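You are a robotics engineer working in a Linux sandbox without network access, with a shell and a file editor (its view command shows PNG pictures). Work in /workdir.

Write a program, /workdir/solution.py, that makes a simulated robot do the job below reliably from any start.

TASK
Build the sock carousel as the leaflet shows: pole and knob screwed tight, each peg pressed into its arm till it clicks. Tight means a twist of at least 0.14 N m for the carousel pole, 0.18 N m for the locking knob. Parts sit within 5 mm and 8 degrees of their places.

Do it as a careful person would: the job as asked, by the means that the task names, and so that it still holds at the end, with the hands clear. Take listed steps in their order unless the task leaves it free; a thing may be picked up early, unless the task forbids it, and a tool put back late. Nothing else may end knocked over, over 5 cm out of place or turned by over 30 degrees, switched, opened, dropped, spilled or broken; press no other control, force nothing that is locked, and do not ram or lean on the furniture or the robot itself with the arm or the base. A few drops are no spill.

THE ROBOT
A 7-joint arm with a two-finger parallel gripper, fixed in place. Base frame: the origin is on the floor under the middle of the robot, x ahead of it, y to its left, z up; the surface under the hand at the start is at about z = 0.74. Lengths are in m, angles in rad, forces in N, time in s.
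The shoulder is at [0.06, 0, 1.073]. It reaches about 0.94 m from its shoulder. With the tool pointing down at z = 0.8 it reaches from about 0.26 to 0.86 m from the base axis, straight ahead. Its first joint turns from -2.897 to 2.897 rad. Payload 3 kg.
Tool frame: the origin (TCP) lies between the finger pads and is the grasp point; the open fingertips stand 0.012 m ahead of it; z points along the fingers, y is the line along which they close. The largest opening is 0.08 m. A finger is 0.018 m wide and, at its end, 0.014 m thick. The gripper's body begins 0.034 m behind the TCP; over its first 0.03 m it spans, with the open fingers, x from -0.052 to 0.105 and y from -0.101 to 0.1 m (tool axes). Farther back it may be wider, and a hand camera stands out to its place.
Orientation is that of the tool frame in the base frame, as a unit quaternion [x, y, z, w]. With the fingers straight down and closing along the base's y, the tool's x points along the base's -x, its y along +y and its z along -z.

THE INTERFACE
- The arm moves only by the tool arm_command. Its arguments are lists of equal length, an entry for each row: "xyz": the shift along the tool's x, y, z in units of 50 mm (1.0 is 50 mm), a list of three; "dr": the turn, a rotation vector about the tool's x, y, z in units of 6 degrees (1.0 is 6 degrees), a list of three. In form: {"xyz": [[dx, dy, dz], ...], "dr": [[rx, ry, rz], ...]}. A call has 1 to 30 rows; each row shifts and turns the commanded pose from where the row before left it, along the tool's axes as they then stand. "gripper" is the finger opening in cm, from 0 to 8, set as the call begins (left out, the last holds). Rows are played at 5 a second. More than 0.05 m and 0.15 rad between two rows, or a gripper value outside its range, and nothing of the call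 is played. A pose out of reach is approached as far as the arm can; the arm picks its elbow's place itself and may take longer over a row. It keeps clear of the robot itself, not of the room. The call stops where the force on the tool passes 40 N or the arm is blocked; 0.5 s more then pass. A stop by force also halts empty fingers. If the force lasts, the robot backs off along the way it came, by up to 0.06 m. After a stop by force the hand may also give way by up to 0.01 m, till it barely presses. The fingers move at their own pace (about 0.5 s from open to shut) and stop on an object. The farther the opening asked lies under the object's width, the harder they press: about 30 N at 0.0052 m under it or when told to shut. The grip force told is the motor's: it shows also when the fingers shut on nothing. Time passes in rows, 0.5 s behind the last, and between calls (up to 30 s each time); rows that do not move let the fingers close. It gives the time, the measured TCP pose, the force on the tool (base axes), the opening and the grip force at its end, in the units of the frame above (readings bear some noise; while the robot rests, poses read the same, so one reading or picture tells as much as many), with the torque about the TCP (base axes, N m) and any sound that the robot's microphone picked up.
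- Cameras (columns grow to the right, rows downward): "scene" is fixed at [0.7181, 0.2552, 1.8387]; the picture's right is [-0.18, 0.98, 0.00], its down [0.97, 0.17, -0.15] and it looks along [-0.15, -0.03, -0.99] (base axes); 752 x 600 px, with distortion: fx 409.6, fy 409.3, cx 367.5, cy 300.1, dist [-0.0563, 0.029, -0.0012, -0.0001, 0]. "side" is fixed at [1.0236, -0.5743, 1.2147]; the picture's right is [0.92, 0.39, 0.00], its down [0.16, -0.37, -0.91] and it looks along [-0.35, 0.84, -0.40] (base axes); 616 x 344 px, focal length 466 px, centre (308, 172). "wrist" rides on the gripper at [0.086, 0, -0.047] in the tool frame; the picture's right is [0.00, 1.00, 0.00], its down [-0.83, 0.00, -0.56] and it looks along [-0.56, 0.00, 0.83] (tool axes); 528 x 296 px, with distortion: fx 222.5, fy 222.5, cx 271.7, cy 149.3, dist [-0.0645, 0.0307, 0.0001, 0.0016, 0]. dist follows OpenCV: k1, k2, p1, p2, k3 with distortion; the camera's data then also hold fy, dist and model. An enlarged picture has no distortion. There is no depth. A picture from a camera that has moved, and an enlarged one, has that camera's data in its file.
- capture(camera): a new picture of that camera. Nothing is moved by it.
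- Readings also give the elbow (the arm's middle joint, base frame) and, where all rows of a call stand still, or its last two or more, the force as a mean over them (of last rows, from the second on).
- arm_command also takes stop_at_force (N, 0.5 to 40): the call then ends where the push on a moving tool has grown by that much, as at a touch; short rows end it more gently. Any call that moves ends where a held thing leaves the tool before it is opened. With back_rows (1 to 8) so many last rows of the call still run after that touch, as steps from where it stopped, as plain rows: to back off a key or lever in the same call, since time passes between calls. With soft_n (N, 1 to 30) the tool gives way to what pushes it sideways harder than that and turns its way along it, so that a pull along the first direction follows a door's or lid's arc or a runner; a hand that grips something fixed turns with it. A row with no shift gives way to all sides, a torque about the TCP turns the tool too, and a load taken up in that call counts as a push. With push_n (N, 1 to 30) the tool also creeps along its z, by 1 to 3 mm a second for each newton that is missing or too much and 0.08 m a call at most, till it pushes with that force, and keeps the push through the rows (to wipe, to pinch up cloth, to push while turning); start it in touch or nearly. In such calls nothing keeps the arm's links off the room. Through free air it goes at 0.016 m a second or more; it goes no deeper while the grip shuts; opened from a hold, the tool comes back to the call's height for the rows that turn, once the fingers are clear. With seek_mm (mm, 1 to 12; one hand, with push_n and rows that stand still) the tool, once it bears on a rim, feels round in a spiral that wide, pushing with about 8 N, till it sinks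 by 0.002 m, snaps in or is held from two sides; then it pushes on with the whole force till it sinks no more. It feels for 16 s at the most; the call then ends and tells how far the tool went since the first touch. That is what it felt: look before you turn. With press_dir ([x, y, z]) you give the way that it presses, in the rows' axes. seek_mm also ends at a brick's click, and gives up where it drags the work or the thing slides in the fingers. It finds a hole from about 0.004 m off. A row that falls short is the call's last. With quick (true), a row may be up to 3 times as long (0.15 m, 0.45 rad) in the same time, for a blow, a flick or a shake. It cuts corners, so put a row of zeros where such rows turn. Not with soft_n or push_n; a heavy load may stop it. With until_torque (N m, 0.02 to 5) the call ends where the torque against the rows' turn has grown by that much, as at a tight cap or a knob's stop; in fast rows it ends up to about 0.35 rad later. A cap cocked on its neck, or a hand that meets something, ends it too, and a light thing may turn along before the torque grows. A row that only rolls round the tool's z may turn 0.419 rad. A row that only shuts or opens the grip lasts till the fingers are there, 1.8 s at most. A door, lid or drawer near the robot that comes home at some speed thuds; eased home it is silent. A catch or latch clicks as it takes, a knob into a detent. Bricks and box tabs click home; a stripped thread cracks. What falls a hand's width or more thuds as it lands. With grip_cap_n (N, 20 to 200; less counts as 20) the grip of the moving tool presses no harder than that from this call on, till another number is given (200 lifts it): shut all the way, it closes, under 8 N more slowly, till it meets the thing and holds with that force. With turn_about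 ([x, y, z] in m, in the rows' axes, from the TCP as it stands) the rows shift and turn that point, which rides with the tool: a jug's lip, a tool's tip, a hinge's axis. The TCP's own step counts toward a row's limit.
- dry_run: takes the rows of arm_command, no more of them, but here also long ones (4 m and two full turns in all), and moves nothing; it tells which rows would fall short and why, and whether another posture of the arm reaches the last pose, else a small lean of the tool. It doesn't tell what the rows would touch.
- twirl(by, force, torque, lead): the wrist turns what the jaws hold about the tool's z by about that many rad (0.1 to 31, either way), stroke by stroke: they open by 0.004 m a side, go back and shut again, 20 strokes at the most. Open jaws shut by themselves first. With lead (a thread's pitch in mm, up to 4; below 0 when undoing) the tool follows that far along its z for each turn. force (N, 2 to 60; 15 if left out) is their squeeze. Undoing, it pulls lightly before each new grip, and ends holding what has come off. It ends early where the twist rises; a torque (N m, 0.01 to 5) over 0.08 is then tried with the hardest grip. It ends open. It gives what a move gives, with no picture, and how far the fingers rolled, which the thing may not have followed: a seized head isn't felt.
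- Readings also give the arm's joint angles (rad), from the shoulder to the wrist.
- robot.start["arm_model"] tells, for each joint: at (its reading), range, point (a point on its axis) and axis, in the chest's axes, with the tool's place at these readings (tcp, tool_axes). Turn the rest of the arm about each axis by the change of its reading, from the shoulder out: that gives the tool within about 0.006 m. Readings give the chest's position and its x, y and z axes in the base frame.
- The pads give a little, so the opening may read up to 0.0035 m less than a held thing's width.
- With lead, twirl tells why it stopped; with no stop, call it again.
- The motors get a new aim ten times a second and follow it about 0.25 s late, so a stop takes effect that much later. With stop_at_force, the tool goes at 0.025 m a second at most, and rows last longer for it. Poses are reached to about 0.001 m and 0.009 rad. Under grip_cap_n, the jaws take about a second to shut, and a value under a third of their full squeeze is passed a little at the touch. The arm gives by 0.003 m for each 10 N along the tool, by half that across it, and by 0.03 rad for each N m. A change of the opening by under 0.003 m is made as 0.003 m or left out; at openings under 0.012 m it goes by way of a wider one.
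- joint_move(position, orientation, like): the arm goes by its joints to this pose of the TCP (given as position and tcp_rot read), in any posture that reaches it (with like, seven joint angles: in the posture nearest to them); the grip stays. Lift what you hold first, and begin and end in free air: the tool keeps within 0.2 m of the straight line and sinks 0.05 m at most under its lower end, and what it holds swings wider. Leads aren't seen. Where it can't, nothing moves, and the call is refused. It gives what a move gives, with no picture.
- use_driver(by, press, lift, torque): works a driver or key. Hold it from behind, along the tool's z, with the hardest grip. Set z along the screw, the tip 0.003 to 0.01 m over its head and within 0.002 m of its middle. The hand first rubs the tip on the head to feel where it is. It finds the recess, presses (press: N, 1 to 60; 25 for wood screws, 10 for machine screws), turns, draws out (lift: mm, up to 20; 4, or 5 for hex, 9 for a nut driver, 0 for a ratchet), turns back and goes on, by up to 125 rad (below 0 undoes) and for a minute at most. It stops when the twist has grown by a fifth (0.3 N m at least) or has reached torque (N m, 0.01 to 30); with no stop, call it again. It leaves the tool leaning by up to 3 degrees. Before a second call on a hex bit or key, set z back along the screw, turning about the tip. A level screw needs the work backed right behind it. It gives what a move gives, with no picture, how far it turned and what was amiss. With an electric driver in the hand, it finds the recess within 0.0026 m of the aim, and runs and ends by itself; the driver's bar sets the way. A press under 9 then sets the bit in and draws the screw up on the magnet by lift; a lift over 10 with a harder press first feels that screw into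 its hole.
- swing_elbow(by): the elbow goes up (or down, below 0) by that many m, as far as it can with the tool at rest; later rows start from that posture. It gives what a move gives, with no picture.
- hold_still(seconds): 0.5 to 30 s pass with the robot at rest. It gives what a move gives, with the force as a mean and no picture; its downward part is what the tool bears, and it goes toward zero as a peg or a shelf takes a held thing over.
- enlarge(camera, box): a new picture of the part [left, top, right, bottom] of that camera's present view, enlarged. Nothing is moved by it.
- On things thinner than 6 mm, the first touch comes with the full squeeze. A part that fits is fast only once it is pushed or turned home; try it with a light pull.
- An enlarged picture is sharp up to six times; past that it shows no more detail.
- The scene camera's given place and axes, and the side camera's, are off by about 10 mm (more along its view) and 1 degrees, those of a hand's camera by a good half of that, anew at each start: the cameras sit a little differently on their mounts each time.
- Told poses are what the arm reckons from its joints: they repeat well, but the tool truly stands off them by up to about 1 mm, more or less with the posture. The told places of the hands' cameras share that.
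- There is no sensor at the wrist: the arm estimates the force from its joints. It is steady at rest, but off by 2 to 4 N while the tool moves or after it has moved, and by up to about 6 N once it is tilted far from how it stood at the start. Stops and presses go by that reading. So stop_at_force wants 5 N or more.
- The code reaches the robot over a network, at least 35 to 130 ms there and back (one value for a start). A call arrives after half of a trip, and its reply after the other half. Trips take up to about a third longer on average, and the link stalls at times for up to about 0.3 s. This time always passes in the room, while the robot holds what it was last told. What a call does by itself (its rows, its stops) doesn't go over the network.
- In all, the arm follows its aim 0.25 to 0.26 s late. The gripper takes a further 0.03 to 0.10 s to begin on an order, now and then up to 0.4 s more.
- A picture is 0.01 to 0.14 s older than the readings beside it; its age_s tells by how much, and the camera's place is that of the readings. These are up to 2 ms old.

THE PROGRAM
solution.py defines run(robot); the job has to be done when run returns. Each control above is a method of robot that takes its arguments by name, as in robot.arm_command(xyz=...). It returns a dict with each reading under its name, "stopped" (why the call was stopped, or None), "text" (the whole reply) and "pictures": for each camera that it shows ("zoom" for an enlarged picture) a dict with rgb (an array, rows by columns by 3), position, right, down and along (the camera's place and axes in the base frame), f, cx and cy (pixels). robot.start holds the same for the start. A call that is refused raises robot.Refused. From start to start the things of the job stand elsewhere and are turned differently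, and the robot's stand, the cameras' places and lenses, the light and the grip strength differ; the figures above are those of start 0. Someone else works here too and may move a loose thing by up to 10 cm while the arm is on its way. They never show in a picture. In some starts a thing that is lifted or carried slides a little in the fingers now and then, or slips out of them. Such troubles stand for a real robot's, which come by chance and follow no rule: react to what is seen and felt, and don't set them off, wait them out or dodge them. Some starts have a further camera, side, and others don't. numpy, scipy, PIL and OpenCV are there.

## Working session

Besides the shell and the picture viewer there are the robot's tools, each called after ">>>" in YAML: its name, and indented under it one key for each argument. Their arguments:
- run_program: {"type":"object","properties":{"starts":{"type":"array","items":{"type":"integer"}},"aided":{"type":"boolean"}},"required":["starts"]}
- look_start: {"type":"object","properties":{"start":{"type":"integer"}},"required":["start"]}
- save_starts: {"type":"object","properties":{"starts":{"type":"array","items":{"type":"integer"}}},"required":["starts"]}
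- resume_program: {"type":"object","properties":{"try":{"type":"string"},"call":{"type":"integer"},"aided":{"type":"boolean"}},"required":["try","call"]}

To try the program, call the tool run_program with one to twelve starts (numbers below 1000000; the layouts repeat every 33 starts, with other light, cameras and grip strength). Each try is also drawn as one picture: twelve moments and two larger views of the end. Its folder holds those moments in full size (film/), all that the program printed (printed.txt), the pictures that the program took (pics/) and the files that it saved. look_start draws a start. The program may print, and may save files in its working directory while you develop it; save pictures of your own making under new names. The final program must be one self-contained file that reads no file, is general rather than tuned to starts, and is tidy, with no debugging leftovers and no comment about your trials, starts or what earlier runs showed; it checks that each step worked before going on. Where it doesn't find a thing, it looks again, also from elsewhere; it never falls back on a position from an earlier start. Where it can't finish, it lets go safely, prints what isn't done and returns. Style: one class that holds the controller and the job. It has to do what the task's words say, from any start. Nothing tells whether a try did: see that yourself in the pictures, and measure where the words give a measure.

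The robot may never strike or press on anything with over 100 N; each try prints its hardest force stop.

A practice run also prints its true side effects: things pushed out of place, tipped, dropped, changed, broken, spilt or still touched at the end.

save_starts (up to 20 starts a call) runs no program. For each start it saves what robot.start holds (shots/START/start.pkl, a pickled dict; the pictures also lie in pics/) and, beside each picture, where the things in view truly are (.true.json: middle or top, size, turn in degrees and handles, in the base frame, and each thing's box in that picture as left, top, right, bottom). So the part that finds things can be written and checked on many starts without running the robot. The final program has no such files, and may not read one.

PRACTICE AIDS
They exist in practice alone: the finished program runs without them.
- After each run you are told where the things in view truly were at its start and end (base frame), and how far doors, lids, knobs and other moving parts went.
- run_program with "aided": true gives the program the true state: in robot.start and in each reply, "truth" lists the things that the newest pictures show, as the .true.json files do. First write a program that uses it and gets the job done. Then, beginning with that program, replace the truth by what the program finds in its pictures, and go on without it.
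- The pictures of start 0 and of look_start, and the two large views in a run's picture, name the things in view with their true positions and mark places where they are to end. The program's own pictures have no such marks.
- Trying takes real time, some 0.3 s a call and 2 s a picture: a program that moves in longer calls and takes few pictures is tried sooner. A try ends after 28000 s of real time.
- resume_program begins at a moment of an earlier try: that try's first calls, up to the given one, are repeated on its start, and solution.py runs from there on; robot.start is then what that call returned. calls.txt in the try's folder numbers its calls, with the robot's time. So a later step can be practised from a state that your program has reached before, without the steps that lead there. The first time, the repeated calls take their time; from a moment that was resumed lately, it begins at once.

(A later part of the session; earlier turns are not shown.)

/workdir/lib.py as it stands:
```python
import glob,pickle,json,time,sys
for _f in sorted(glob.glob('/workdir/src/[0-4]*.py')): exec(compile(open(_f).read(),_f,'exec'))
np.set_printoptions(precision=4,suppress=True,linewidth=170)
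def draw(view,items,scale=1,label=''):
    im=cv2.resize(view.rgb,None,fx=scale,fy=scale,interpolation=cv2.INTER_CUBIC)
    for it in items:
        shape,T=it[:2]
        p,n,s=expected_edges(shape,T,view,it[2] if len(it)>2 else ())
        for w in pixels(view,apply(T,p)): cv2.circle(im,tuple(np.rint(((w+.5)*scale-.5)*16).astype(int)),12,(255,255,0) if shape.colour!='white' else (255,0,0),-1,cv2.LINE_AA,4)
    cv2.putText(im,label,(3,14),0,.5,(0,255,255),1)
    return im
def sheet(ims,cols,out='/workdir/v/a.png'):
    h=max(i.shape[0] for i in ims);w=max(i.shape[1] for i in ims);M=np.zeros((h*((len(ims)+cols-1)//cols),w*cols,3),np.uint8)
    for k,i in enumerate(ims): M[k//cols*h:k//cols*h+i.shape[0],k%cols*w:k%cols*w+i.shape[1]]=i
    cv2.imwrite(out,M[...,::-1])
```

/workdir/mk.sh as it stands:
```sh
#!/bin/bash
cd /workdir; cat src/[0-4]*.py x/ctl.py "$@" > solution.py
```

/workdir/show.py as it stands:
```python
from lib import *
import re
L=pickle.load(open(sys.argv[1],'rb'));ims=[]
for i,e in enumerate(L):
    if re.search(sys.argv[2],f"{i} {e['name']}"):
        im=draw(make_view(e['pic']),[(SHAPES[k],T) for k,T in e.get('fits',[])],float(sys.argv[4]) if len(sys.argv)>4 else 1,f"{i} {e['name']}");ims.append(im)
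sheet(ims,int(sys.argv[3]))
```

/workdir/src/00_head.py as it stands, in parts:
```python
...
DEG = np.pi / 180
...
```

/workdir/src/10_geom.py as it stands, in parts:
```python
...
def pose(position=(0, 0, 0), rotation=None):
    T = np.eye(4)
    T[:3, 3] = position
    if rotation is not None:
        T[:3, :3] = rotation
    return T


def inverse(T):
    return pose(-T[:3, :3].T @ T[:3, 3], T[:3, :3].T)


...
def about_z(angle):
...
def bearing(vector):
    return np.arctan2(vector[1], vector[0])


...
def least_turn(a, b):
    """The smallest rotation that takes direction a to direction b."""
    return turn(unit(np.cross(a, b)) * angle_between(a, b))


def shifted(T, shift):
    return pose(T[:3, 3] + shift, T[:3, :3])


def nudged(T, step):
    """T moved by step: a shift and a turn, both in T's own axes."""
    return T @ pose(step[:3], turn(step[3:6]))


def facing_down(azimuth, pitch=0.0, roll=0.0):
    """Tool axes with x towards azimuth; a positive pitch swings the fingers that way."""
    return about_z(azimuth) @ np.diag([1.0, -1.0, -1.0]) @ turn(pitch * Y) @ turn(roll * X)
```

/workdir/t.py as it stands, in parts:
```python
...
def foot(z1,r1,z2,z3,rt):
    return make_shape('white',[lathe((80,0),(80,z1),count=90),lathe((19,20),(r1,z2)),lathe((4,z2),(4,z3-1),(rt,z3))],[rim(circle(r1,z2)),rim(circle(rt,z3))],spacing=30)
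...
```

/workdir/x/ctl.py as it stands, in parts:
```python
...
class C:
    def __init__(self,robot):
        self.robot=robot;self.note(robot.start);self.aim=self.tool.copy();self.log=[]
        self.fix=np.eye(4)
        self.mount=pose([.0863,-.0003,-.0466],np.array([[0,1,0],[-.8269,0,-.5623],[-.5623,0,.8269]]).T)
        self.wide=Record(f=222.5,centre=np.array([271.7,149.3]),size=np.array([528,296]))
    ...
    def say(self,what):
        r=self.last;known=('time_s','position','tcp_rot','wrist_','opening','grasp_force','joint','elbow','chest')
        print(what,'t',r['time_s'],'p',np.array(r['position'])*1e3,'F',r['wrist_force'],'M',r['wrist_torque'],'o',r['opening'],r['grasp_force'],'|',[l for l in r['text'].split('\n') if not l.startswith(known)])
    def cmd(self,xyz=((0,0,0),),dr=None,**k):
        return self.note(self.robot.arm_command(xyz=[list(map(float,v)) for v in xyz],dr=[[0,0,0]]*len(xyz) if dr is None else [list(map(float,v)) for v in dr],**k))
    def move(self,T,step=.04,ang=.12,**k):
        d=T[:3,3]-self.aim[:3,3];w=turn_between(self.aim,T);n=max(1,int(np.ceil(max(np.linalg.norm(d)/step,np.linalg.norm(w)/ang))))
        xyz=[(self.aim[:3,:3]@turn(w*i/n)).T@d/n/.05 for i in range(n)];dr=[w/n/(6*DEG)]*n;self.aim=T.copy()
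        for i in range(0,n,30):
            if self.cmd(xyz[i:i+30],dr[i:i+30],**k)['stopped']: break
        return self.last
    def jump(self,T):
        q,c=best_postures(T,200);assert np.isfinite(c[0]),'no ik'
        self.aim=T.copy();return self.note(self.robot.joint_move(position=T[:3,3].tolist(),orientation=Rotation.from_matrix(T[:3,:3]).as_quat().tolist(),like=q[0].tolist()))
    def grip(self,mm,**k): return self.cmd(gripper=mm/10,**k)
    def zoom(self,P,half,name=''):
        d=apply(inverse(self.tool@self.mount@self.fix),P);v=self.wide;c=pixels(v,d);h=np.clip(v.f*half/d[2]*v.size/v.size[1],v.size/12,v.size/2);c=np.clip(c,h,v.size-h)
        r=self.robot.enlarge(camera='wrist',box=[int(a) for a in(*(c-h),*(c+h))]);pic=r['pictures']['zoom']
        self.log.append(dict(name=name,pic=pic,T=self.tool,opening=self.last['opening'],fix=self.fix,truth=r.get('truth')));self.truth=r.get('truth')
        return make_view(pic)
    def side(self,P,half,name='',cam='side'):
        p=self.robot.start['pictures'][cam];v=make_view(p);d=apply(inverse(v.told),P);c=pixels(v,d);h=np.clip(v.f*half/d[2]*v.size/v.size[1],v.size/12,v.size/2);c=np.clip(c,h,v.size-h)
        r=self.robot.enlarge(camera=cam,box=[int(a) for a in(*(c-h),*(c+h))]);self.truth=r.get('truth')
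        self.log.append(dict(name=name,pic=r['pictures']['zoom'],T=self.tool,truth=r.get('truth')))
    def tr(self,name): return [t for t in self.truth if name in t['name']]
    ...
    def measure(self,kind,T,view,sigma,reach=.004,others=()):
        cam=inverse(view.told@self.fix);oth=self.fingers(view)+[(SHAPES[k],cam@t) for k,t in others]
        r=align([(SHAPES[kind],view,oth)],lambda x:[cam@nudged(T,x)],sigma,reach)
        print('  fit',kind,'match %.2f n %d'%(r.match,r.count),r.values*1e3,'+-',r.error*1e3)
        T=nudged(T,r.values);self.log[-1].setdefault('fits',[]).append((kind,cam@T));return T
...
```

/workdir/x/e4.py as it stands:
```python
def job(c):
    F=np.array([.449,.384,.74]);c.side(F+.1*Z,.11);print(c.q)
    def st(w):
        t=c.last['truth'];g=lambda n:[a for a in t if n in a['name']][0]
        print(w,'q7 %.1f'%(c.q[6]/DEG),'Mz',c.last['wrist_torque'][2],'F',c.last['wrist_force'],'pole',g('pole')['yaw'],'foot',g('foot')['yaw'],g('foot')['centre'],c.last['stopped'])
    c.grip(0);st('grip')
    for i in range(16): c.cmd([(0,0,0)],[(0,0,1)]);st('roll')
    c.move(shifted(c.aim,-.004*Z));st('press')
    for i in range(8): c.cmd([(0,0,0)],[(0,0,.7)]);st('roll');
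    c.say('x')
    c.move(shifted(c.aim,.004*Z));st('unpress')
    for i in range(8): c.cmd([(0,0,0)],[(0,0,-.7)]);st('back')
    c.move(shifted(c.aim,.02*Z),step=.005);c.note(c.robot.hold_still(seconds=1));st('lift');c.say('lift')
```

>>> resume_program:
  try: "005_start16"
  call: 25
  aided: true

```text
start 16: the program crashed; ended at 144 s after 0 calls; force stops 0; side effects: none; picture: runs/006_start16/film.png
truly, at the start (base frame, m): weighted carousel foot middle [0.45, 0.385, 0.761], turned 40.0 degrees; slotted hub middle [0.736, 0.283, 0.764], turned 16.0 degrees; carousel arm middle [0.104, 0.447, 0.755], turned -45.0 degrees; carousel arm middle [0.143, 0.487, 0.755], turned -45.0 degrees; carousel arm middle [0.183, 0.526, 0.755], turned -45.0 degrees; carousel arm middle [0.223, 0.566, 0.755], turned -45.0 degrees; carousel arm middle [0.262, 0.605, 0.755], turned -45.0 degrees; carousel pole middle [0.806, 0.201, 0.83], turned -44.0 degrees; locking knob middle [0.705, 0.187, 0.76], turned -147.0 degrees; swivel peg middle [0.542, 0.17, 0.777], turned -44.0 degrees; swivel peg middle [0.578, 0.136, 0.777], turned -44.0 degrees; swivel peg middle [0.789, 0.119, 0.759], turned 48.0 degrees; swivel peg middle [0.789, 0.066, 0.749], turned -30.0 degrees; swivel peg middle [0.672, 0.079, 0.752], turned 81.0 degrees; green arm tray middle [0.183, 0.526, 0.746], turned -45.0 degrees
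truly, at the end (base frame, m): weighted carousel foot middle [0.449, 0.384, 0.761], turned 40.0 degrees; slotted hub middle [0.736, 0.283, 0.764], turned 16.0 degrees; carousel arm middle [0.104, 0.447, 0.755], turned -45.0 degrees; carousel arm middle [0.143, 0.487, 0.755], turned -45.0 degrees; carousel arm middle [0.183, 0.526, 0.755], turned -45.0 degrees; carousel arm middle [0.223, 0.566, 0.755], turned -45.0 degrees; carousel arm middle [0.262, 0.605, 0.755], turned -45.0 degrees; carousel pole middle [0.449, 0.384, 0.856], turned 50.0 degrees; locking knob middle [0.705, 0.187, 0.76], turned -147.0 degrees; swivel peg middle [0.542, 0.17, 0.777], turned -44.0 degrees; swivel peg middle [0.578, 0.136, 0.777], turned -44.0 degrees; swivel peg middle [0.789, 0.119, 0.759], turned 48.0 degrees; swivel peg middle [0.789, 0.066, 0.749], turned -30.0 degrees; swivel peg middle [0.672, 0.079, 0.752], turned 81.0 degrees; green arm tray middle [0.183, 0.526, 0.746], turned -45.0 degrees; green peg tray middle [0.686, 0.177, 0.767], turned -44.0 degrees
Traceback (most recent call last):
  File "solution.py", line 506, in run
    try: job(c)
         ~~~^^^
  File "solution.py", line 509, in job
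    F=np.array([.449,.384,.74]);c.side(F+.1*Z,.11);print(c.q)
                                ~~~~~~^^^^^^^^^^^^
  File "solution.py", line 483, in side
    p=self.robot.start['pictures'][cam];v=make_view(p);d=apply(inverse(v.told),P);c=pixels(v,d);h=np.clip(v.f*half/d[2]*v.size/v.size[1],v.size/12,v.size/2);c=np.clip(c,h,v.size-h)
      ~~~~~~~~~~~~~~~~~~~~~~~~~~~~^^^^^
KeyError: 'side'
```

```bash
cd /workdir; sed -i "s|p=self.robot.start\['pictures'\]\[cam\]|p=self.pics[cam]|; s|self.fix=np.eye(4)|self.fix=np.eye(4);self.pics=robot.start.get('pictures')|; s|self.robot=robot;self.note(robot.start)|self.robot=robot;self.note(robot.start if 'position' in robot.start else robot.hold_still(seconds=.5))|" x/ctl.py; sed -i "s|^def job(c):|def job(c):\n    c.pics=pickle.load(open('/workdir/shots/16/start.pkl','rb'))['pictures']|" x/e4.py; ./mk.sh x/e4.py
```

```text
(no output)
```

>>> resume_program:
  try: "005_start16"
  call: 25
  aided: true

```text
start 16: the program ran to its end; ended at 177 s after 38 calls; force stops 0; side effects: carousel pole is still touched; picture: runs/007_start16/film.png
truly, at the start (base frame, m): weighted carousel foot middle [0.45, 0.385, 0.761], turned 40.0 degrees; slotted hub middle [0.736, 0.283, 0.764], turned 16.0 degrees; carousel arm middle [0.104, 0.447, 0.755], turned -45.0 degrees; carousel arm middle [0.143, 0.487, 0.755], turned -45.0 degrees; carousel arm middle [0.183, 0.526, 0.755], turned -45.0 degrees; carousel arm middle [0.223, 0.566, 0.755], turned -45.0 degrees; carousel arm middle [0.262, 0.605, 0.755], turned -45.0 degrees; carousel pole middle [0.806, 0.201, 0.83], turned -44.0 degrees; locking knob middle [0.705, 0.187, 0.76], turned -147.0 degrees; swivel peg middle [0.542, 0.17, 0.777],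 turned -44.0 degrees; swivel peg middle [0.578, 0.136, 0.777], turned -44.0 degrees; swivel peg middle [0.789, 0.119, 0.759], turned 48.0 degrees; swivel peg middle [0.789, 0.066, 0.749], turned -30.0 degrees; swivel peg middle [0.672, 0.079, 0.752], turned 81.0 degrees; green arm tray middle [0.183, 0.526, 0.746], turned -45.0 degrees
truly, at the end (base frame, m): weighted carousel foot middle [0.445, 0.381, 0.781], turned 45.0 degrees; slotted hub middle [0.736, 0.283, 0.764], turned 16.0 degrees; carousel arm middle [0.104, 0.447, 0.755], turned -45.0 degrees; carousel arm middle [0.143, 0.487, 0.755], turned -45.0 degrees; carousel arm middle [0.183, 0.526, 0.755], turned -45.0 degrees; carousel arm middle [0.223, 0.566, 0.755], turned -45.0 degrees; carousel arm middle [0.262, 0.605, 0.755], turned -45.0 degrees; carousel pole middle [0.444, 0.382, 0.876], turned -7.0 degrees; locking knob middle [0.705, 0.187, 0.76], turned -147.0 degrees; swivel peg middle [0.542, 0.17, 0.777], turned -44.0 degrees; swivel peg middle [0.578, 0.136, 0.777], turned -44.0 degrees; swivel peg middle [0.789, 0.119, 0.759], turned 48.0 degrees; swivel peg middle [0.789, 0.066, 0.749], turned -30.0 degrees; swivel peg middle [0.672, 0.079, 0.752], turned 81.0 degrees; green arm tray middle [0.183, 0.526, 0.746], turned -45.0 degrees; green peg tray middle [0.686, 0.177, 0.767], turned -44.0 degrees
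1.5, 1.2] pole -9.0 foot 40.0 [0.449, 0.384, 0.761] None
roll q7 7.8 Mz 0.09 F [-1.4, 0.3, 2.5] pole -14.0 foot 40.0 [0.449, 0.384, 0.761] None
roll q7 14.0 Mz 0.13 F [-1.3, -1.1, 1.3] pole -17.0 foot 40.0 [0.449, 0.384, 0.761] None
roll q7 19.6 Mz 0.06 F [1.8, 0.1, 0.1] pole -17.0 foot 40.0 [0.449, 0.384, 0.761] None
roll q7 25.1 Mz 0.18 F [3.1, 1.5, -0.7] pole -17.0 foot 39.0 [0.449, 0.384, 0.761] None
roll q7 31.2 Mz 0.12 F [2.9, -1.1, 0.9] pole -18.0 foot 39.0 [0.448, 0.383, 0.761] None
roll q7 37.0 Mz 0.13 F [1.8, -3.0, 1.6] pole -19.0 foot 38.0 [0.447, 0.382, 0.761] None
press q7 37.2 Mz 0.1 F [-2.1, -6.6, 8.7] pole -19.0 foot 38.0 [0.447, 0.382, 0.761] None
roll q7 41.0 Mz 0.1 F [-0.8, -5.6, 11.6] pole -19.0 foot 38.0 [0.447, 0.382, 0.761] None
roll q7 45.2 Mz 0.12 F [-1.2, -6.7, 10.3] pole -19.0 foot 38.0 [0.447, 0.382, 0.761] None
roll q7 49.3 Mz 0.2 F [-1.4, -6.4, 11.0] pole -19.0 foot 38.0 [0.447, 0.382, 0.761] None
roll q7 53.0 Mz 0.05 F [3.1, -5.6, 9.9] pole -19.0 foot 38.0 [0.447, 0.382, 0.761] None
roll q7 57.3 Mz 0.02 F [-3.5, -9.3, 13.5] pole -20.0 foot 36.0 [0.446, 0.382, 0.761] None
roll q7 61.4 Mz 0.1 F [-5.2, -8.9, 12.9] pole -22.0 foot 35.0 [0.444, 0.383, 0.761] None
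roll q7 65.6 Mz 0.12 F [-4.2, -8.1, 13.0] pole -22.0 foot 34.0 [0.443, 0.383, 0.762] None
roll q7 69.7 Mz 0.09 F [-6.2, -8.0, 12.7] pole -22.0 foot 34.0 [0.443, 0.383, 0.762] None
x t 166.1 p [448.8 382.4 922.3] F [-6.2, -8.0, 12.7] M [0.1, 0.03, 0.09] o 0.0117 31.0 | []
unpress q7 70.2 Mz 0.01 F [-2.6, -4.9, 3.0] pole -22.0 foot 34.0 [0.443, 0.384, 0.762] None
back q7 66.6 Mz -0.08 F [0.0, -3.7, 1.9] pole -20.0 foot 37.0 [0.446, 0.384, 0.761] None
back q7 62.3 Mz -0.12 F [3.6, -1.6, 0.4] pole -19.0 foot 37.0 [0.447, 0.384, 0.761] None
back q7 58.4 Mz -0.24 F [2.8, 4.8, 1.4] pole -15.0 foot 41.0 [0.445, 0.388, 0.761] None
back q7 54.8 Mz -0.25 F [-1.5, 6.0, 0.9] pole -14.0 foot 43.0 [0.443, 0.387, 0.761] None
back q7 50.5 Mz -0.15 F [-2.5, 1.2, 2.2] pole -13.0 foot 44.0 [0.443, 0.386, 0.761] None
back q7 46.5 Mz -0.34 F [-1.7, 2.1, 0.8] pole -9.0 foot 44.0 [0.443, 0.386, 0.761] None
back q7 42.1 Mz -0.4 F [-2.7, 3.1, 1.1] pole -9.0 foot 44.0 [0.442, 0.385, 0.761] None
back q7 37.8 Mz -0.43 F [-4.4, 3.8, 0.6] pole -8.0 foot 45.0 [0.442, 0.385, 0.761] None
lift q7 37.2 Mz -0.08 F [-1.5, 0.3, -13.4] pole -7.0 foot 45.0 [0.445, 0.381, 0.781] None
lift t 177.0 p [448.5 384.6 941.9] F [-1.5, 0.3, -13.4] M [-0.04, 0.0, -0.08] o 0.0117 30.9 | ['mean force: [-1.54, 0.32, -13.4]']
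```

```bash
cd /workdir; cat runs/007_start16/printed.txt | cut -c1-200
```

```text
[ 0.333  0.236  0.45   2.208 -0.161  0.745 -0.97 ]
grip q7 -55.6 Mz -0.06 F [-0.9, -0.5, 2.5] pole 50.0 foot 40.0 [0.449, 0.384, 0.761] None
roll q7 -49.8 Mz 0.04 F [-0.1, -1.0, 1.4] pole 44.0 foot 40.0 [0.449, 0.384, 0.761] None
roll q7 -44.2 Mz -0.1 F [-1.2, 0.6, 0.7] pole 39.0 foot 40.0 [0.449, 0.384, 0.761] None
roll q7 -38.2 Mz 0.01 F [-0.7, 0.1, 1.4] pole 32.0 foot 40.0 [0.449, 0.384, 0.761] None
roll q7 -32.6 Mz -0.14 F [0.8, -0.4, -0.6] pole 27.0 foot 40.0 [0.449, 0.384, 0.761] None
roll q7 -26.8 Mz 0.01 F [-1.4, 0.2, 1.8] pole 21.0 foot 40.0 [0.449, 0.384, 0.761] None
roll q7 -20.9 Mz 0.12 F [-0.9, -0.3, 1.1] pole 15.0 foot 40.0 [0.449, 0.384, 0.761] None
roll q7 -15.3 Mz 0.03 F [-1.6, 0.6, -0.1] pole 9.0 foot 40.0 [0.449, 0.384, 0.761] None
roll q7 -9.6 Mz 0.0 F [-0.5, 0.2, 2.1] pole 3.0 foot 40.0 [0.449, 0.384, 0.761] None
roll q7 -3.8 Mz -0.14 F [-0.6, 0.4, 2.1] pole -3.0 foot 40.0 [0.449, 0.384, 0.761] None
roll q7 2.1 Mz 0.17 F [-1.0, -1.5, 1.2] pole -9.0 foot 40.0 [0.449, 0.384, 0.761] None
roll q7 7.8 Mz 0.09 F [-1.4, 0.3, 2.5] pole -14.0 foot 40.0 [0.449, 0.384, 0.761] None
roll q7 14.0 Mz 0.13 F [-1.3, -1.1, 1.3] pole -17.0 foot 40.0 [0.449, 0.384, 0.761] None
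roll q7 19.6 Mz 0.06 F [1.8, 0.1, 0.1] pole -17.0 foot 40.0 [0.449, 0.384, 0.761] None
roll q7 25.1 Mz 0.18 F [3.1, 1.5, -0.7] pole -17.0 foot 39.0 [0.449, 0.384, 0.761] None
roll q7 31.2 Mz 0.12 F [2.9, -1.1, 0.9] pole -18.0 foot 39.0 [0.448, 0.383, 0.761] None
roll q7 37.0 Mz 0.13 F [1.8, -3.0, 1.6] pole -19.0 foot 38.0 [0.447, 0.382, 0.761] None
press q7 37.2 Mz 0.1 F [-2.1, -6.6, 8.7] pole -19.0 foot 38.0 [0.447, 0.382, 0.761] None
roll q7 41.0 Mz 0.1 F [-0.8, -5.6, 11.6] pole -19.0 foot 38.0 [0.447, 0.382, 0.761] None
roll q7 45.2 Mz 0.12 F [-1.2, -6.7, 10.3] pole -19.0 foot 38.0 [0.447, 0.382, 0.761] None
roll q7 49.3 Mz 0.2 F [-1.4, -6.4, 11.0] pole -19.0 foot 38.0 [0.447, 0.382, 0.761] None
roll q7 53.0 Mz 0.05 F [3.1, -5.6, 9.9] pole -19.0 foot 38.0 [0.447, 0.382, 0.761] None
roll q7 57.3 Mz 0.02 F [-3.5, -9.3, 13.5] pole -20.0 foot 36.0 [0.446, 0.382, 0.761] None
roll q7 61.4 Mz 0.1 F [-5.2, -8.9, 12.9] pole -22.0 foot 35.0 [0.444, 0.383, 0.761] None
roll q7 65.6 Mz 0.12 F [-4.2, -8.1, 13.0] pole -22.0 foot 34.0 [0.443, 0.383, 0.762] None
roll q7 69.7 Mz 0.09 F [-6.2, -8.0, 12.7] pole -22.0 foot 34.0 [0.443, 0.383, 0.762] None
x t 166.1 p [448.8 382.4 922.3] F [-6.2, -8.0, 12.7] M [0.1, 0.03, 0.09] o 0.0117 31.0 | []
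unpress q7 70.2 Mz 0.01 F [-2.6, -4.9, 3.0] pole -22.0 foot 34.0 [0.443, 0.384, 0.762] None
back q7 66.6 Mz -0.08 F [0.0, -3.7, 1.9] pole -20.0 foot 37.0 [0.446, 0.384, 0.761] None
back q7 62.3 Mz -0.12 F [3.6, -1.6, 0.4] pole -19.0 foot 37.0 [0.447, 0.384, 0.761] None
back q7 58.4 Mz -0.24 F [2.8, 4.8, 1.4] pole -15.0 foot 41.0 [0.445, 0.388, 0.761] None
back q7 54.8 Mz -0.25 F [-1.5, 6.0, 0.9] pole -14.0 foot 43.0 [0.443, 0.387, 0.761] None
back q7 50.5 Mz -0.15 F [-2.5, 1.2, 2.2] pole -13.0 foot 44.0 [0.443, 0.386, 0.761] None
back q7 46.5 Mz -0.34 F [-1.7, 2.1, 0.8] pole -9.0 foot 44.0 [0.443, 0.386, 0.761] None
back q7 42.1 Mz -0.4 F [-2.7, 3.1, 1.1] pole -9.0 foot 44.0 [0.442, 0.385, 0.761] None
back q7 37.8 Mz -0.43 F [-4.4, 3.8, 0.6] pole -8.0 foot 45.0 [0.442, 0.385, 0.761] None
lift q7 37.2 Mz -0.08 F [-1.5, 0.3, -13.4] pole -7.0 foot 45.0 [0.445, 0.381, 0.781] None
lift t 177.0 p [448.5 384.6 941.9] F [-1.5, 0.3, -13.4] M [-0.04, 0.0, -0.08] o 0.0117 30.9 | ['mean force: [-1.54, 0.32, -13.4]']
```

```bash
cd /workdir; cat > x/e5.py <<'EOF'
def job(c):
    c.pics=pickle.load(open('/workdir/shots/16/start.pkl','rb'))['pictures'];c.fix=nudged(np.eye(4),[0.0033,0.0052,0.0073,-0.0071,-0.0036,-0.0025])
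    F=np.array([.449,.384,.74]);c.side(F+.1*Z,.11);az=bearing(F)+np.pi
    def st(w):
        t=c.last['truth'];g=lambda n:[a for a in t if n in a['name']][0]
        print(w,'Mz',c.last['wrist_torque'][2],'F',c.last['wrist_force'],'pole',g('pole')['yaw'],'foot',g('foot')['yaw'],'rel',g('pole')['yaw']-g('foot')['yaw'],g('foot')['centre'],c.last['stopped'])
    c.grip(0);c.cmd([(0,0,0)]*3,[(0,0,3.2)]*3);st('roll');c.grip(50);c.aim=c.tool.copy();c.move(shifted(c.aim,.06*Z))
    R=facing_down(az,-55*DEG);G=pose(F+.128*Z,R)
    c.jump(nudged(G,[0,0,-.05,0,0,0]));foot=c.measure('foot',pose(F),c.zoom(F+.05*Z,.1,'tilt'),[.002,.002,.0002,1e-4,1e-4,1e-4]);F=foot[:3,3];print(F)
    G=pose(F+.128*Z,R);c.move(G,stop_at_force=8);c.grip(0);c.say('grip');c.side(F+.1*Z,.11,'grip')
    def spin(a): c.move(pose(c.aim[:3,3],about_z(a*DEG)@c.aim[:3,:3]))
    for i in range(14): spin(-2);st('cw')
    for i in range(10): spin(2);st('ccw')
    for i in range(10): spin(-2);st('cw')
    c.grip(50);c.move(nudged(c.aim,[0,0,-.05,0,0,0]));c.move(shifted(c.aim,.08*Z));st('end')
    # hub
    hub=pose([.736,.283,.744],about_z(16*DEG));a2=bearing(hub[:3,3])+np.pi
    c.jump(pose(hub[:3,3]+.17*Z,facing_down(a2)));c.move(shifted(c.aim,-.05*Z));hub=c.measure('hub',hub,c.zoom(hub[:3,3]+.02*Z,.045,'hub'),[.003,.003,.0005,.002,.002,.03])
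    c.move(pose(hub[:3,3]+.041*Z,facing_down(a2)),stop_at_force=10);c.grip(0);c.say('grip');held=inverse(c.tool)@hub
    c.move(shifted(c.aim,.22*Z));c.jump(pose(F+(.202+.041+.015)*Z,facing_down(az)))
    v=c.zoom(c.tool[:3,3]-.06*Z,.075,'hubhover');H=c.measure('hub',c.tool@held,v,[.001,.001,.001,.01,.01,.02]);held=inverse(c.tool)@H;print(held)
    P=c.measure('pole',pose(F+.03*Z),v,[.003,.003,.0003,1e-4,1e-4,1e-4],others=[('hub',H)]);print(P[:3,3])
    T=pose(P[:3,3]+.176*Z,H[:3,:3]);T[:3,:3]=least_turn(T[:3,2],Z)@T[:3,:3];c.move(T@inverse(held));c.say('pre')
    c.move(shifted(c.aim,-.06*Z),step=.005,stop_at_force=8);c.say('touch');print((c.tool@held)[:3,3]-P[:3,3])
    c.grip(45);c.move(shifted(c.aim,.07*Z));c.side(F+.15*Z,.06,'hubon');print(c.tr('hub'))
    hub=c.measure('hub',pose(P[:3,3]+.1213*Z,T[:3,:3]),c.zoom(P[:3,3]+.14*Z,.045,'hubon'),[.002,.002,.001,.002,.002,.1]);print(hub)
    pickle.dump((F,hub),open('state.pkl','wb'))
EOF
./mk.sh x/e5.py
```

```text
(no output)
```

>>> resume_program:
  try: "005_start16"
  call: 25
  aided: true

```text
start 16: the program crashed; ended at 149 s after 6 calls; force stops 0; side effects: none; picture: runs/008_start16/film.png
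truly, at the start (base frame, m): weighted carousel foot middle [0.45, 0.385, 0.761], turned 40.0 degrees; slotted hub middle [0.736, 0.283, 0.764], turned 16.0 degrees; carousel arm middle [0.104, 0.447, 0.755], turned -45.0 degrees; carousel arm middle [0.143, 0.487, 0.755], turned -45.0 degrees; carousel arm middle [0.183, 0.526, 0.755], turned -45.0 degrees; carousel arm middle [0.223, 0.566, 0.755], turned -45.0 degrees; carousel arm middle [0.262, 0.605, 0.755], turned -45.0 degrees; carousel pole middle [0.806, 0.201, 0.83], turned -44.0 degrees; locking knob middle [0.705, 0.187, 0.76], turned -147.0 degrees; swivel peg middle [0.542, 0.17, 0.777], turned -44.0 degrees; swivel peg middle [0.578, 0.136, 0.777], turned -44.0 degrees; swivel peg middle [0.789, 0.119, 0.759], turned 48.0 degrees; swivel peg middle [0.789, 0.066, 0.749], turned -30.0 degrees; swivel peg middle [0.672, 0.079, 0.752], turned 81.0 degrees; green arm tray middle [0.183, 0.526, 0.746], turned -45.0 degrees
truly, at the end (base frame, m): weighted carousel foot middle [0.449, 0.384, 0.761], turned 40.0 degrees; slotted hub middle [0.736, 0.283, 0.764], turned 16.0 degrees; carousel arm middle [0.104, 0.447, 0.755], turned -45.0 degrees; carousel arm middle [0.143, 0.487, 0.755], turned -45.0 degrees; carousel arm middle [0.183, 0.526, 0.755], turned -45.0 degrees; carousel arm middle [0.223, 0.566, 0.755], turned -45.0 degrees; carousel arm middle [0.262, 0.605, 0.755], turned -45.0 degrees; carousel pole middle [0.449, 0.384, 0.856], turned -6.0 degrees; locking knob middle [0.705, 0.187, 0.76], turned -147.0 degrees; swivel peg middle [0.542, 0.17, 0.777], turned -44.0 degrees; swivel peg middle [0.578, 0.136, 0.777], turned -44.0 degrees; swivel peg middle [0.789, 0.119, 0.759], turned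 48.0 degrees; swivel peg middle [0.789, 0.066, 0.749], turned -30.0 degrees; swivel peg middle [0.672, 0.079, 0.752], turned 81.0 degrees; green arm tray middle [0.183, 0.526, 0.746], turned -45.0 degrees; green peg tray middle [0.686, 0.177, 0.767], turned -44.0 degrees
roll Mz 0.1 F [-0.6, -0.7, 0.6] pole -6.0 foot 40.0 rel -46.0 [0.449, 0.384, 0.761] None
Traceback (most recent call last):
  File "solution.py", line 506, in run
    try: job(c)
         ~~~^^^
  File "solution.py", line 516, in job
    c.jump(nudged(G,[0,0,-.05,0,0,0]));foot=c.measure('foot',pose(F),c.zoom(F+.05*Z,.1,'tilt'),[.002,.002,.0002,1e-4,1e-4,1e-4]);F=foot[:3,3];print(F)
    ~~~~~~^^^^^^^^^^^^^^^^^^^^^^^^^^^^
  File "solution.py", line 475, in jump
    self.aim=T.copy();return self.note(self.robot.joint_move(position=T[:3,3].tolist(),orientation=Rotation.from_matrix(T[:3,:3]).as_quat().tolist(),like=q[0].tolist()))
                                       ~~~~~~~~~~~~~~~~~~~~~^^^^^^^^^^^^^^^^^^^^^^^^^^^^^^^^^^^^^^^^^^^^^^^^^^^^^^^^^^^^^^^^^^^^^^^^^^^^^^^^^^^^^^^^^^^^^^^^^^^^^^^^^^^^
Refused: it found no way there; nothing moved
```

```bash
cd /workdir; head -42 runs/008_start16/printed.txt | cut -c1-150; python3 show.py runs/008_start16/log.pkl '^[1-9] ' 3 0.9; tail -1 runs/008_start16/calls.txt
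```

```text
roll Mz 0.1 F [-0.6, -0.7, 0.6] pole -6.0 foot 40.0 rel -46.0 [0.449, 0.384, 0.761] None
Traceback (most recent call last):
  File "solution.py", line 506, in run
    try: job(c)
         ~~~^^^
  File "solution.py", line 516, in job
    c.jump(nudged(G,[0,0,-.05,0,0,0]));foot=c.measure('foot',pose(F),c.zoom(F+.05*Z,.1,'tilt'),[.002,.002,.0002,1e-4,1e-4,1e-4]);F=foot[:3,3];print(F)
    ~~~~~~^^^^^^^^^^^^^^^^^^^^^^^^^^^^
  File "solution.py", line 475, in jump
    self.aim=T.copy();return self.note(self.robot.joint_move(position=T[:3,3].tolist(),orientation=Rotation.from_matrix(T[:3,:3]).as_quat().tolist(),l
                                       ~~~~~~~~~~~~~~~~~~~~~^^^^^^^^^^^^^^^^^^^^^^^^^^^^^^^^^^^^^^^^^^^^^^^^^^^^^^^^^^^^^^^^^^^^^^^^^^^^^^^^^^^^^^^^^^
Refused: it found no way there; nothing moved
30 148.4 s arm_commandTraceback (most recent call last):
  File "/workdir/show.py", line 7, in <module>
    sheet(ims,int(sys.argv[3]))
    ~~~~~^^^^^^^^^^^^^^^^^^^^^^
  File "/workdir/lib.py", line 13, in sheet
    h=max(i.shape[0] for i in ims);w=max(i.shape[1] for i in ims);M=np.zeros((h*((len(ims)+cols-1)//cols),w*cols,3),np.uint8)
ValueError: max() iterable argument is empty
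```

View /workdir/v/a.png

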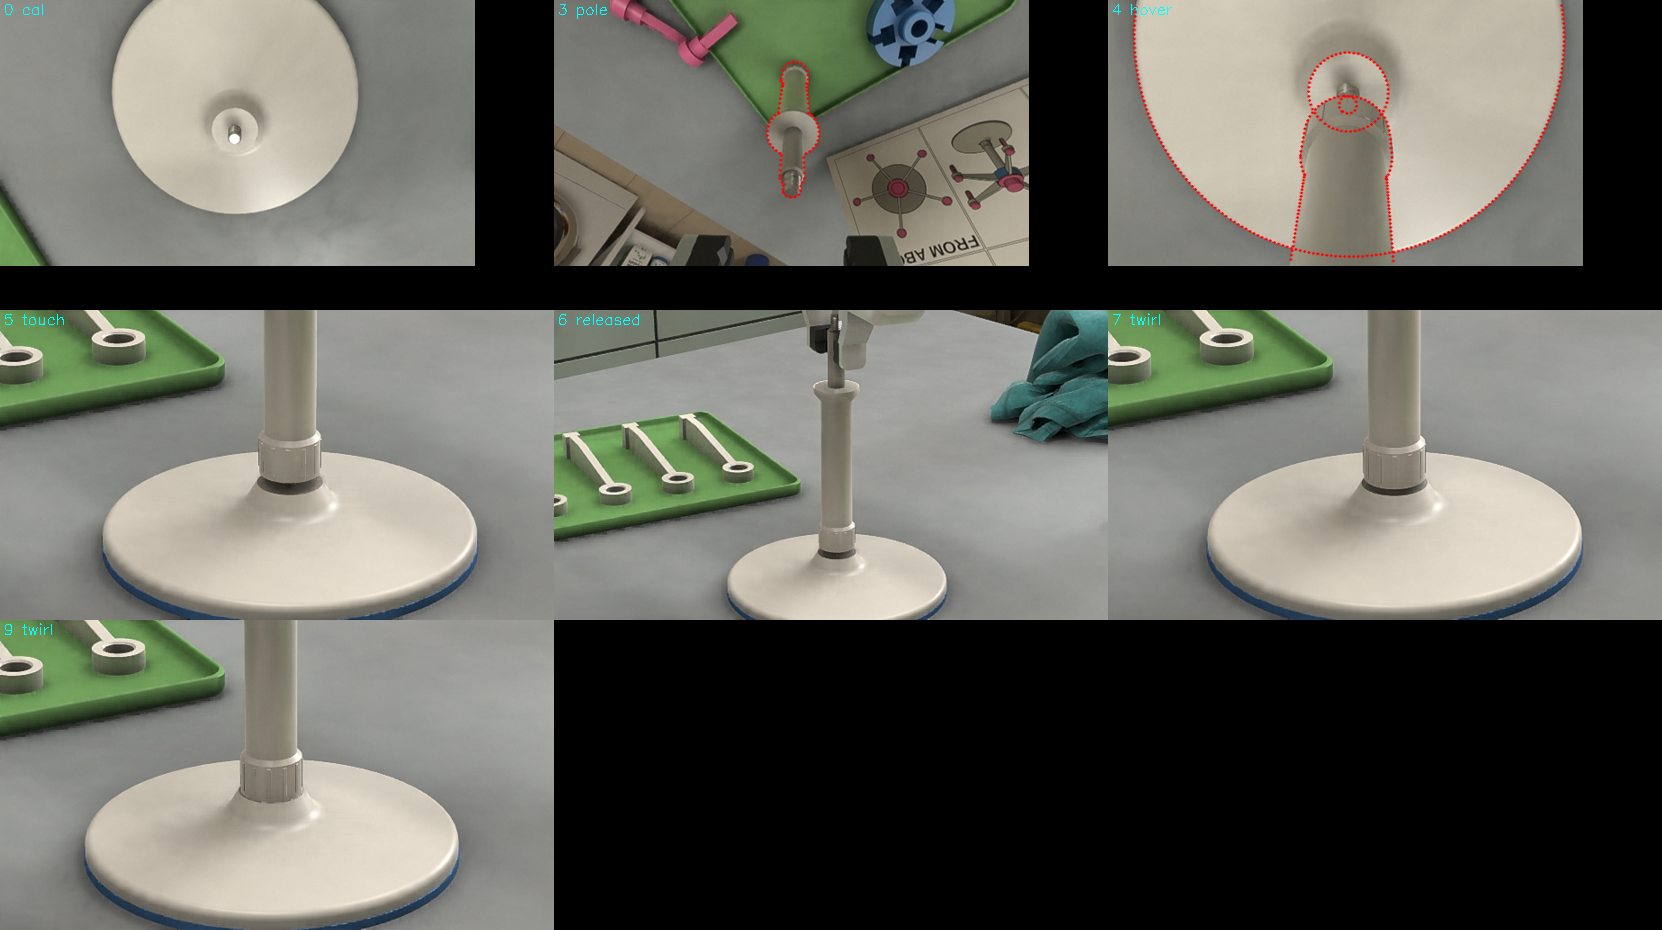

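```bash
cd /workdir; ls; ls runs; cat src/00_head.py src/10_geom.py src/20_kin.py
```

```text
dims.py
lib.py
mk.sh
mont.py
ortho.py
pics
rect.py
runs
shots
show.py
showlog.py
solution.py
src
start0
summ.py
t.py
v
x
002_start0
003_start0
004_start3
005_start16
006_start16
007_start16
008_start16
"""Builds the sock carousel: pole, hub, five arms, knob, five pegs.

Parts are found by their colours and measured by fitting their shapes to the edges in the pictures.
Grasps are chosen by a search that checks reach and clearance; every step is checked before the next.
"""
import itertools
from types import SimpleNamespace as Record

import cv2
import numpy as np
from scipy.spatial import ConvexHull, cKDTree
from scipy.spatial.transform import Rotation

MM = 0.001
DEG = np.pi / 180
X, Y, Z = np.eye(3)
TABLE = 0.74
TRAY_FLOOR = TABLE + 4 * MM


# ---------------------------------------------------------------- poses

def pose(position=(0, 0, 0), rotation=None):
    T = np.eye(4)
    T[:3, 3] = position
    if rotation is not None:
        T[:3, :3] = rotation
    return T


def inverse(T):
    return pose(-T[:3, :3].T @ T[:3, 3], T[:3, :3].T)


def apply(T, points):
    return np.asarray(points) @ T[:3, :3].T + T[:3, 3]


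def turn(rotation_vector):
    return Rotation.from_rotvec(rotation_vector).as_matrix()


def turn_between(A, B):
    """The rotation vector that takes pose A's axes to pose B's, in A's axes."""
    return Rotation.from_matrix(A[:3, :3].T @ B[:3, :3]).as_rotvec()


def about_z(angle):
    angle = np.asarray(angle, float)
    R = np.zeros(angle.shape + (3, 3))
    R[..., 0, 0] = R[..., 1, 1] = np.cos(angle)
    R[..., 1, 0] = np.sin(angle)
    R[..., 0, 1] = -R[..., 1, 0]
    R[..., 2, 2] = 1
    return R


def unit(vector):
    vector = np.asarray(vector, float)
    return vector / np.maximum(np.linalg.norm(vector, axis=-1, keepdims=True), 1e-12)


def heading(angle):
    return np.array([np.cos(angle), np.sin(angle), 0.0])


def bearing(vector):
    return np.arctan2(vector[1], vector[0])


def wrapped(angle, period=2 * np.pi):
    return (angle + period / 2) % period - period / 2


def angle_between(a, b):
    return np.arccos(np.clip(unit(a) @ unit(b), -1, 1))


def least_turn(a, b):
    """The smallest rotation that takes direction a to direction b."""
    return turn(unit(np.cross(a, b)) * angle_between(a, b))


def shifted(T, shift):
    return pose(T[:3, 3] + shift, T[:3, :3])


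def nudged(T, step):
    """T moved by step: a shift and a turn, both in T's own axes."""
    return T @ pose(step[:3], turn(step[3:6]))


def facing_down(azimuth, pitch=0.0, roll=0.0):
    """Tool axes with x towards azimuth; a positive pitch swings the fingers that way."""
    return about_z(azimuth) @ np.diag([1.0, -1.0, -1.0]) @ turn(pitch * Y) @ turn(roll * X)


# ---------------------------------------------------------------- the arm's kinematics

SHOULDER = np.array([0.06, 0.0, 1.073])
LINKS = [(0, 0, 0), (0, 0, -90), (0, 0.316, 90), (0.0825, 0, 90), (-0.0825, 0.384, -90), (0, 0, 90), (0.088, 0.207, 90)]
TWISTS = [turn(twist * DEG * X) for _, _, twist in LINKS]
JOINT_LOW = np.array([-2.862, -1.728, -2.862, 0.105, -2.862, -0.576, -3.648])
JOINT_HIGH = np.array([2.862, 1.728, 2.862, 3.037, 2.862, 3.124, 2.077])


def link_frames(joints):
    """Origin and axes of each link, the last being the tool's, for one or many postures."""
    angles = np.asarray(joints) * (1, 1, 1, -1, 1, -1, 1) + (0, 0, 0, 0, 0, np.pi, np.pi)
    p, R, frames = SHOULDER, np.eye(3), []
    for k, (a, d, _) in enumerate(LINKS):
        p = p + R[..., 0] * a
        R = R @ TWISTS[k] @ about_z(angles[..., k])
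        p = p + R[..., 2] * d
        frames.append((p, R))
    return frames


def postures(tools, count=48):
    """Elbow-up joint angles for each tool pose, over a sweep of the last joint; NaN where there are none."""
    R, p = tools[:, None, :3, :3], tools[:, None, :3, 3]
    q7 = np.linspace(JOINT_LOW[6], JOINT_HIGH[6], count)
    R6 = R @ about_z(-q7 - np.pi) @ TWISTS[6].T
    back = np.einsum('...ji,...j->...i', R6, SHOULDER - (p - 0.207 * R[..., 2] - 0.088 * R6[..., 0]))
    upper, fore = np.hypot(0.316, 0.0825), np.hypot(0.384, 0.0825)
    solutions = []
    with np.errstate(invalid='ignore'):
        q4 = np.arccos(((back ** 2).sum(-1) - upper ** 2 - fore ** 2) / (2 * upper * fore))
        q4 = q4 + np.arctan2(0.0825, 0.316) + np.arctan2(0.0825, 0.384)
        R34 = TWISTS[3] @ about_z(-q4)
        in_forearm = np.array([-0.0825, 0, -0.316]) @ R34 - (-0.0825, 0.384, 0)
        swing = np.arcsin(in_forearm[..., 1] / np.hypot(back[..., 0], back[..., 1]))
        for bend in (swing, np.pi - swing):
            bend = bend - np.arctan2(back[..., 1], back[..., 0])
            R56 = TWISTS[5] @ about_z(bend)
            v = np.einsum('...ij,...j->...i', R56, back) * np.sign(in_forearm[..., :1])
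            q5 = np.arctan2(-v[..., 1], v[..., 0])
            R3 = R6 @ np.swapaxes(R34 @ TWISTS[4] @ about_z(q5) @ R56, -1, -2)
            for s in (1, -1):
                solutions.append(np.stack([
                    np.arctan2(s * R3[..., 1, 2], s * R3[..., 0, 2]), s * np.arccos(np.clip(R3[..., 2, 2], -1, 1)),
                    np.arctan2(s * R3[..., 2, 1], -s * R3[..., 2, 0]), q4, q5,
                    wrapped(np.pi - bend - 1.3) + 1.3, q7 + 0 * q4], -1))
    return np.concatenate(solutions, 1)


def strain(joints):
    """How awkward postures are: near a stop or full stretch, or with the elbow swung out. Infinite if unfit."""
    room = np.minimum(joints - JOINT_LOW, JOINT_HIGH - joints)
    swing = joints[..., 2] * np.minimum(1, 0.4 + np.abs(joints[..., 1]))
    cost = (swing ** 2 + 0.15 * joints[..., 4] ** 2 + 30 * (np.maximum(0.3 - room, 0) ** 2).sum(-1)
            + 12 * np.maximum(0.9 - joints[..., 3], 0) ** 2)
    fit = (room.min(-1) > 0.04) & (np.abs(joints[..., 2]) < 1.5) & (joints[..., 3] > 0.55)
    return np.where(fit, cost, np.inf)


def best_postures(tools, count=96):
    """The easiest posture for each tool pose, and its strain."""
    options = postures(np.asarray(tools).reshape(-1, 4, 4), count)
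    cost = strain(options)
    pick = np.arange(len(cost)), cost.argmin(1)
    return options[pick], cost[pick]
```

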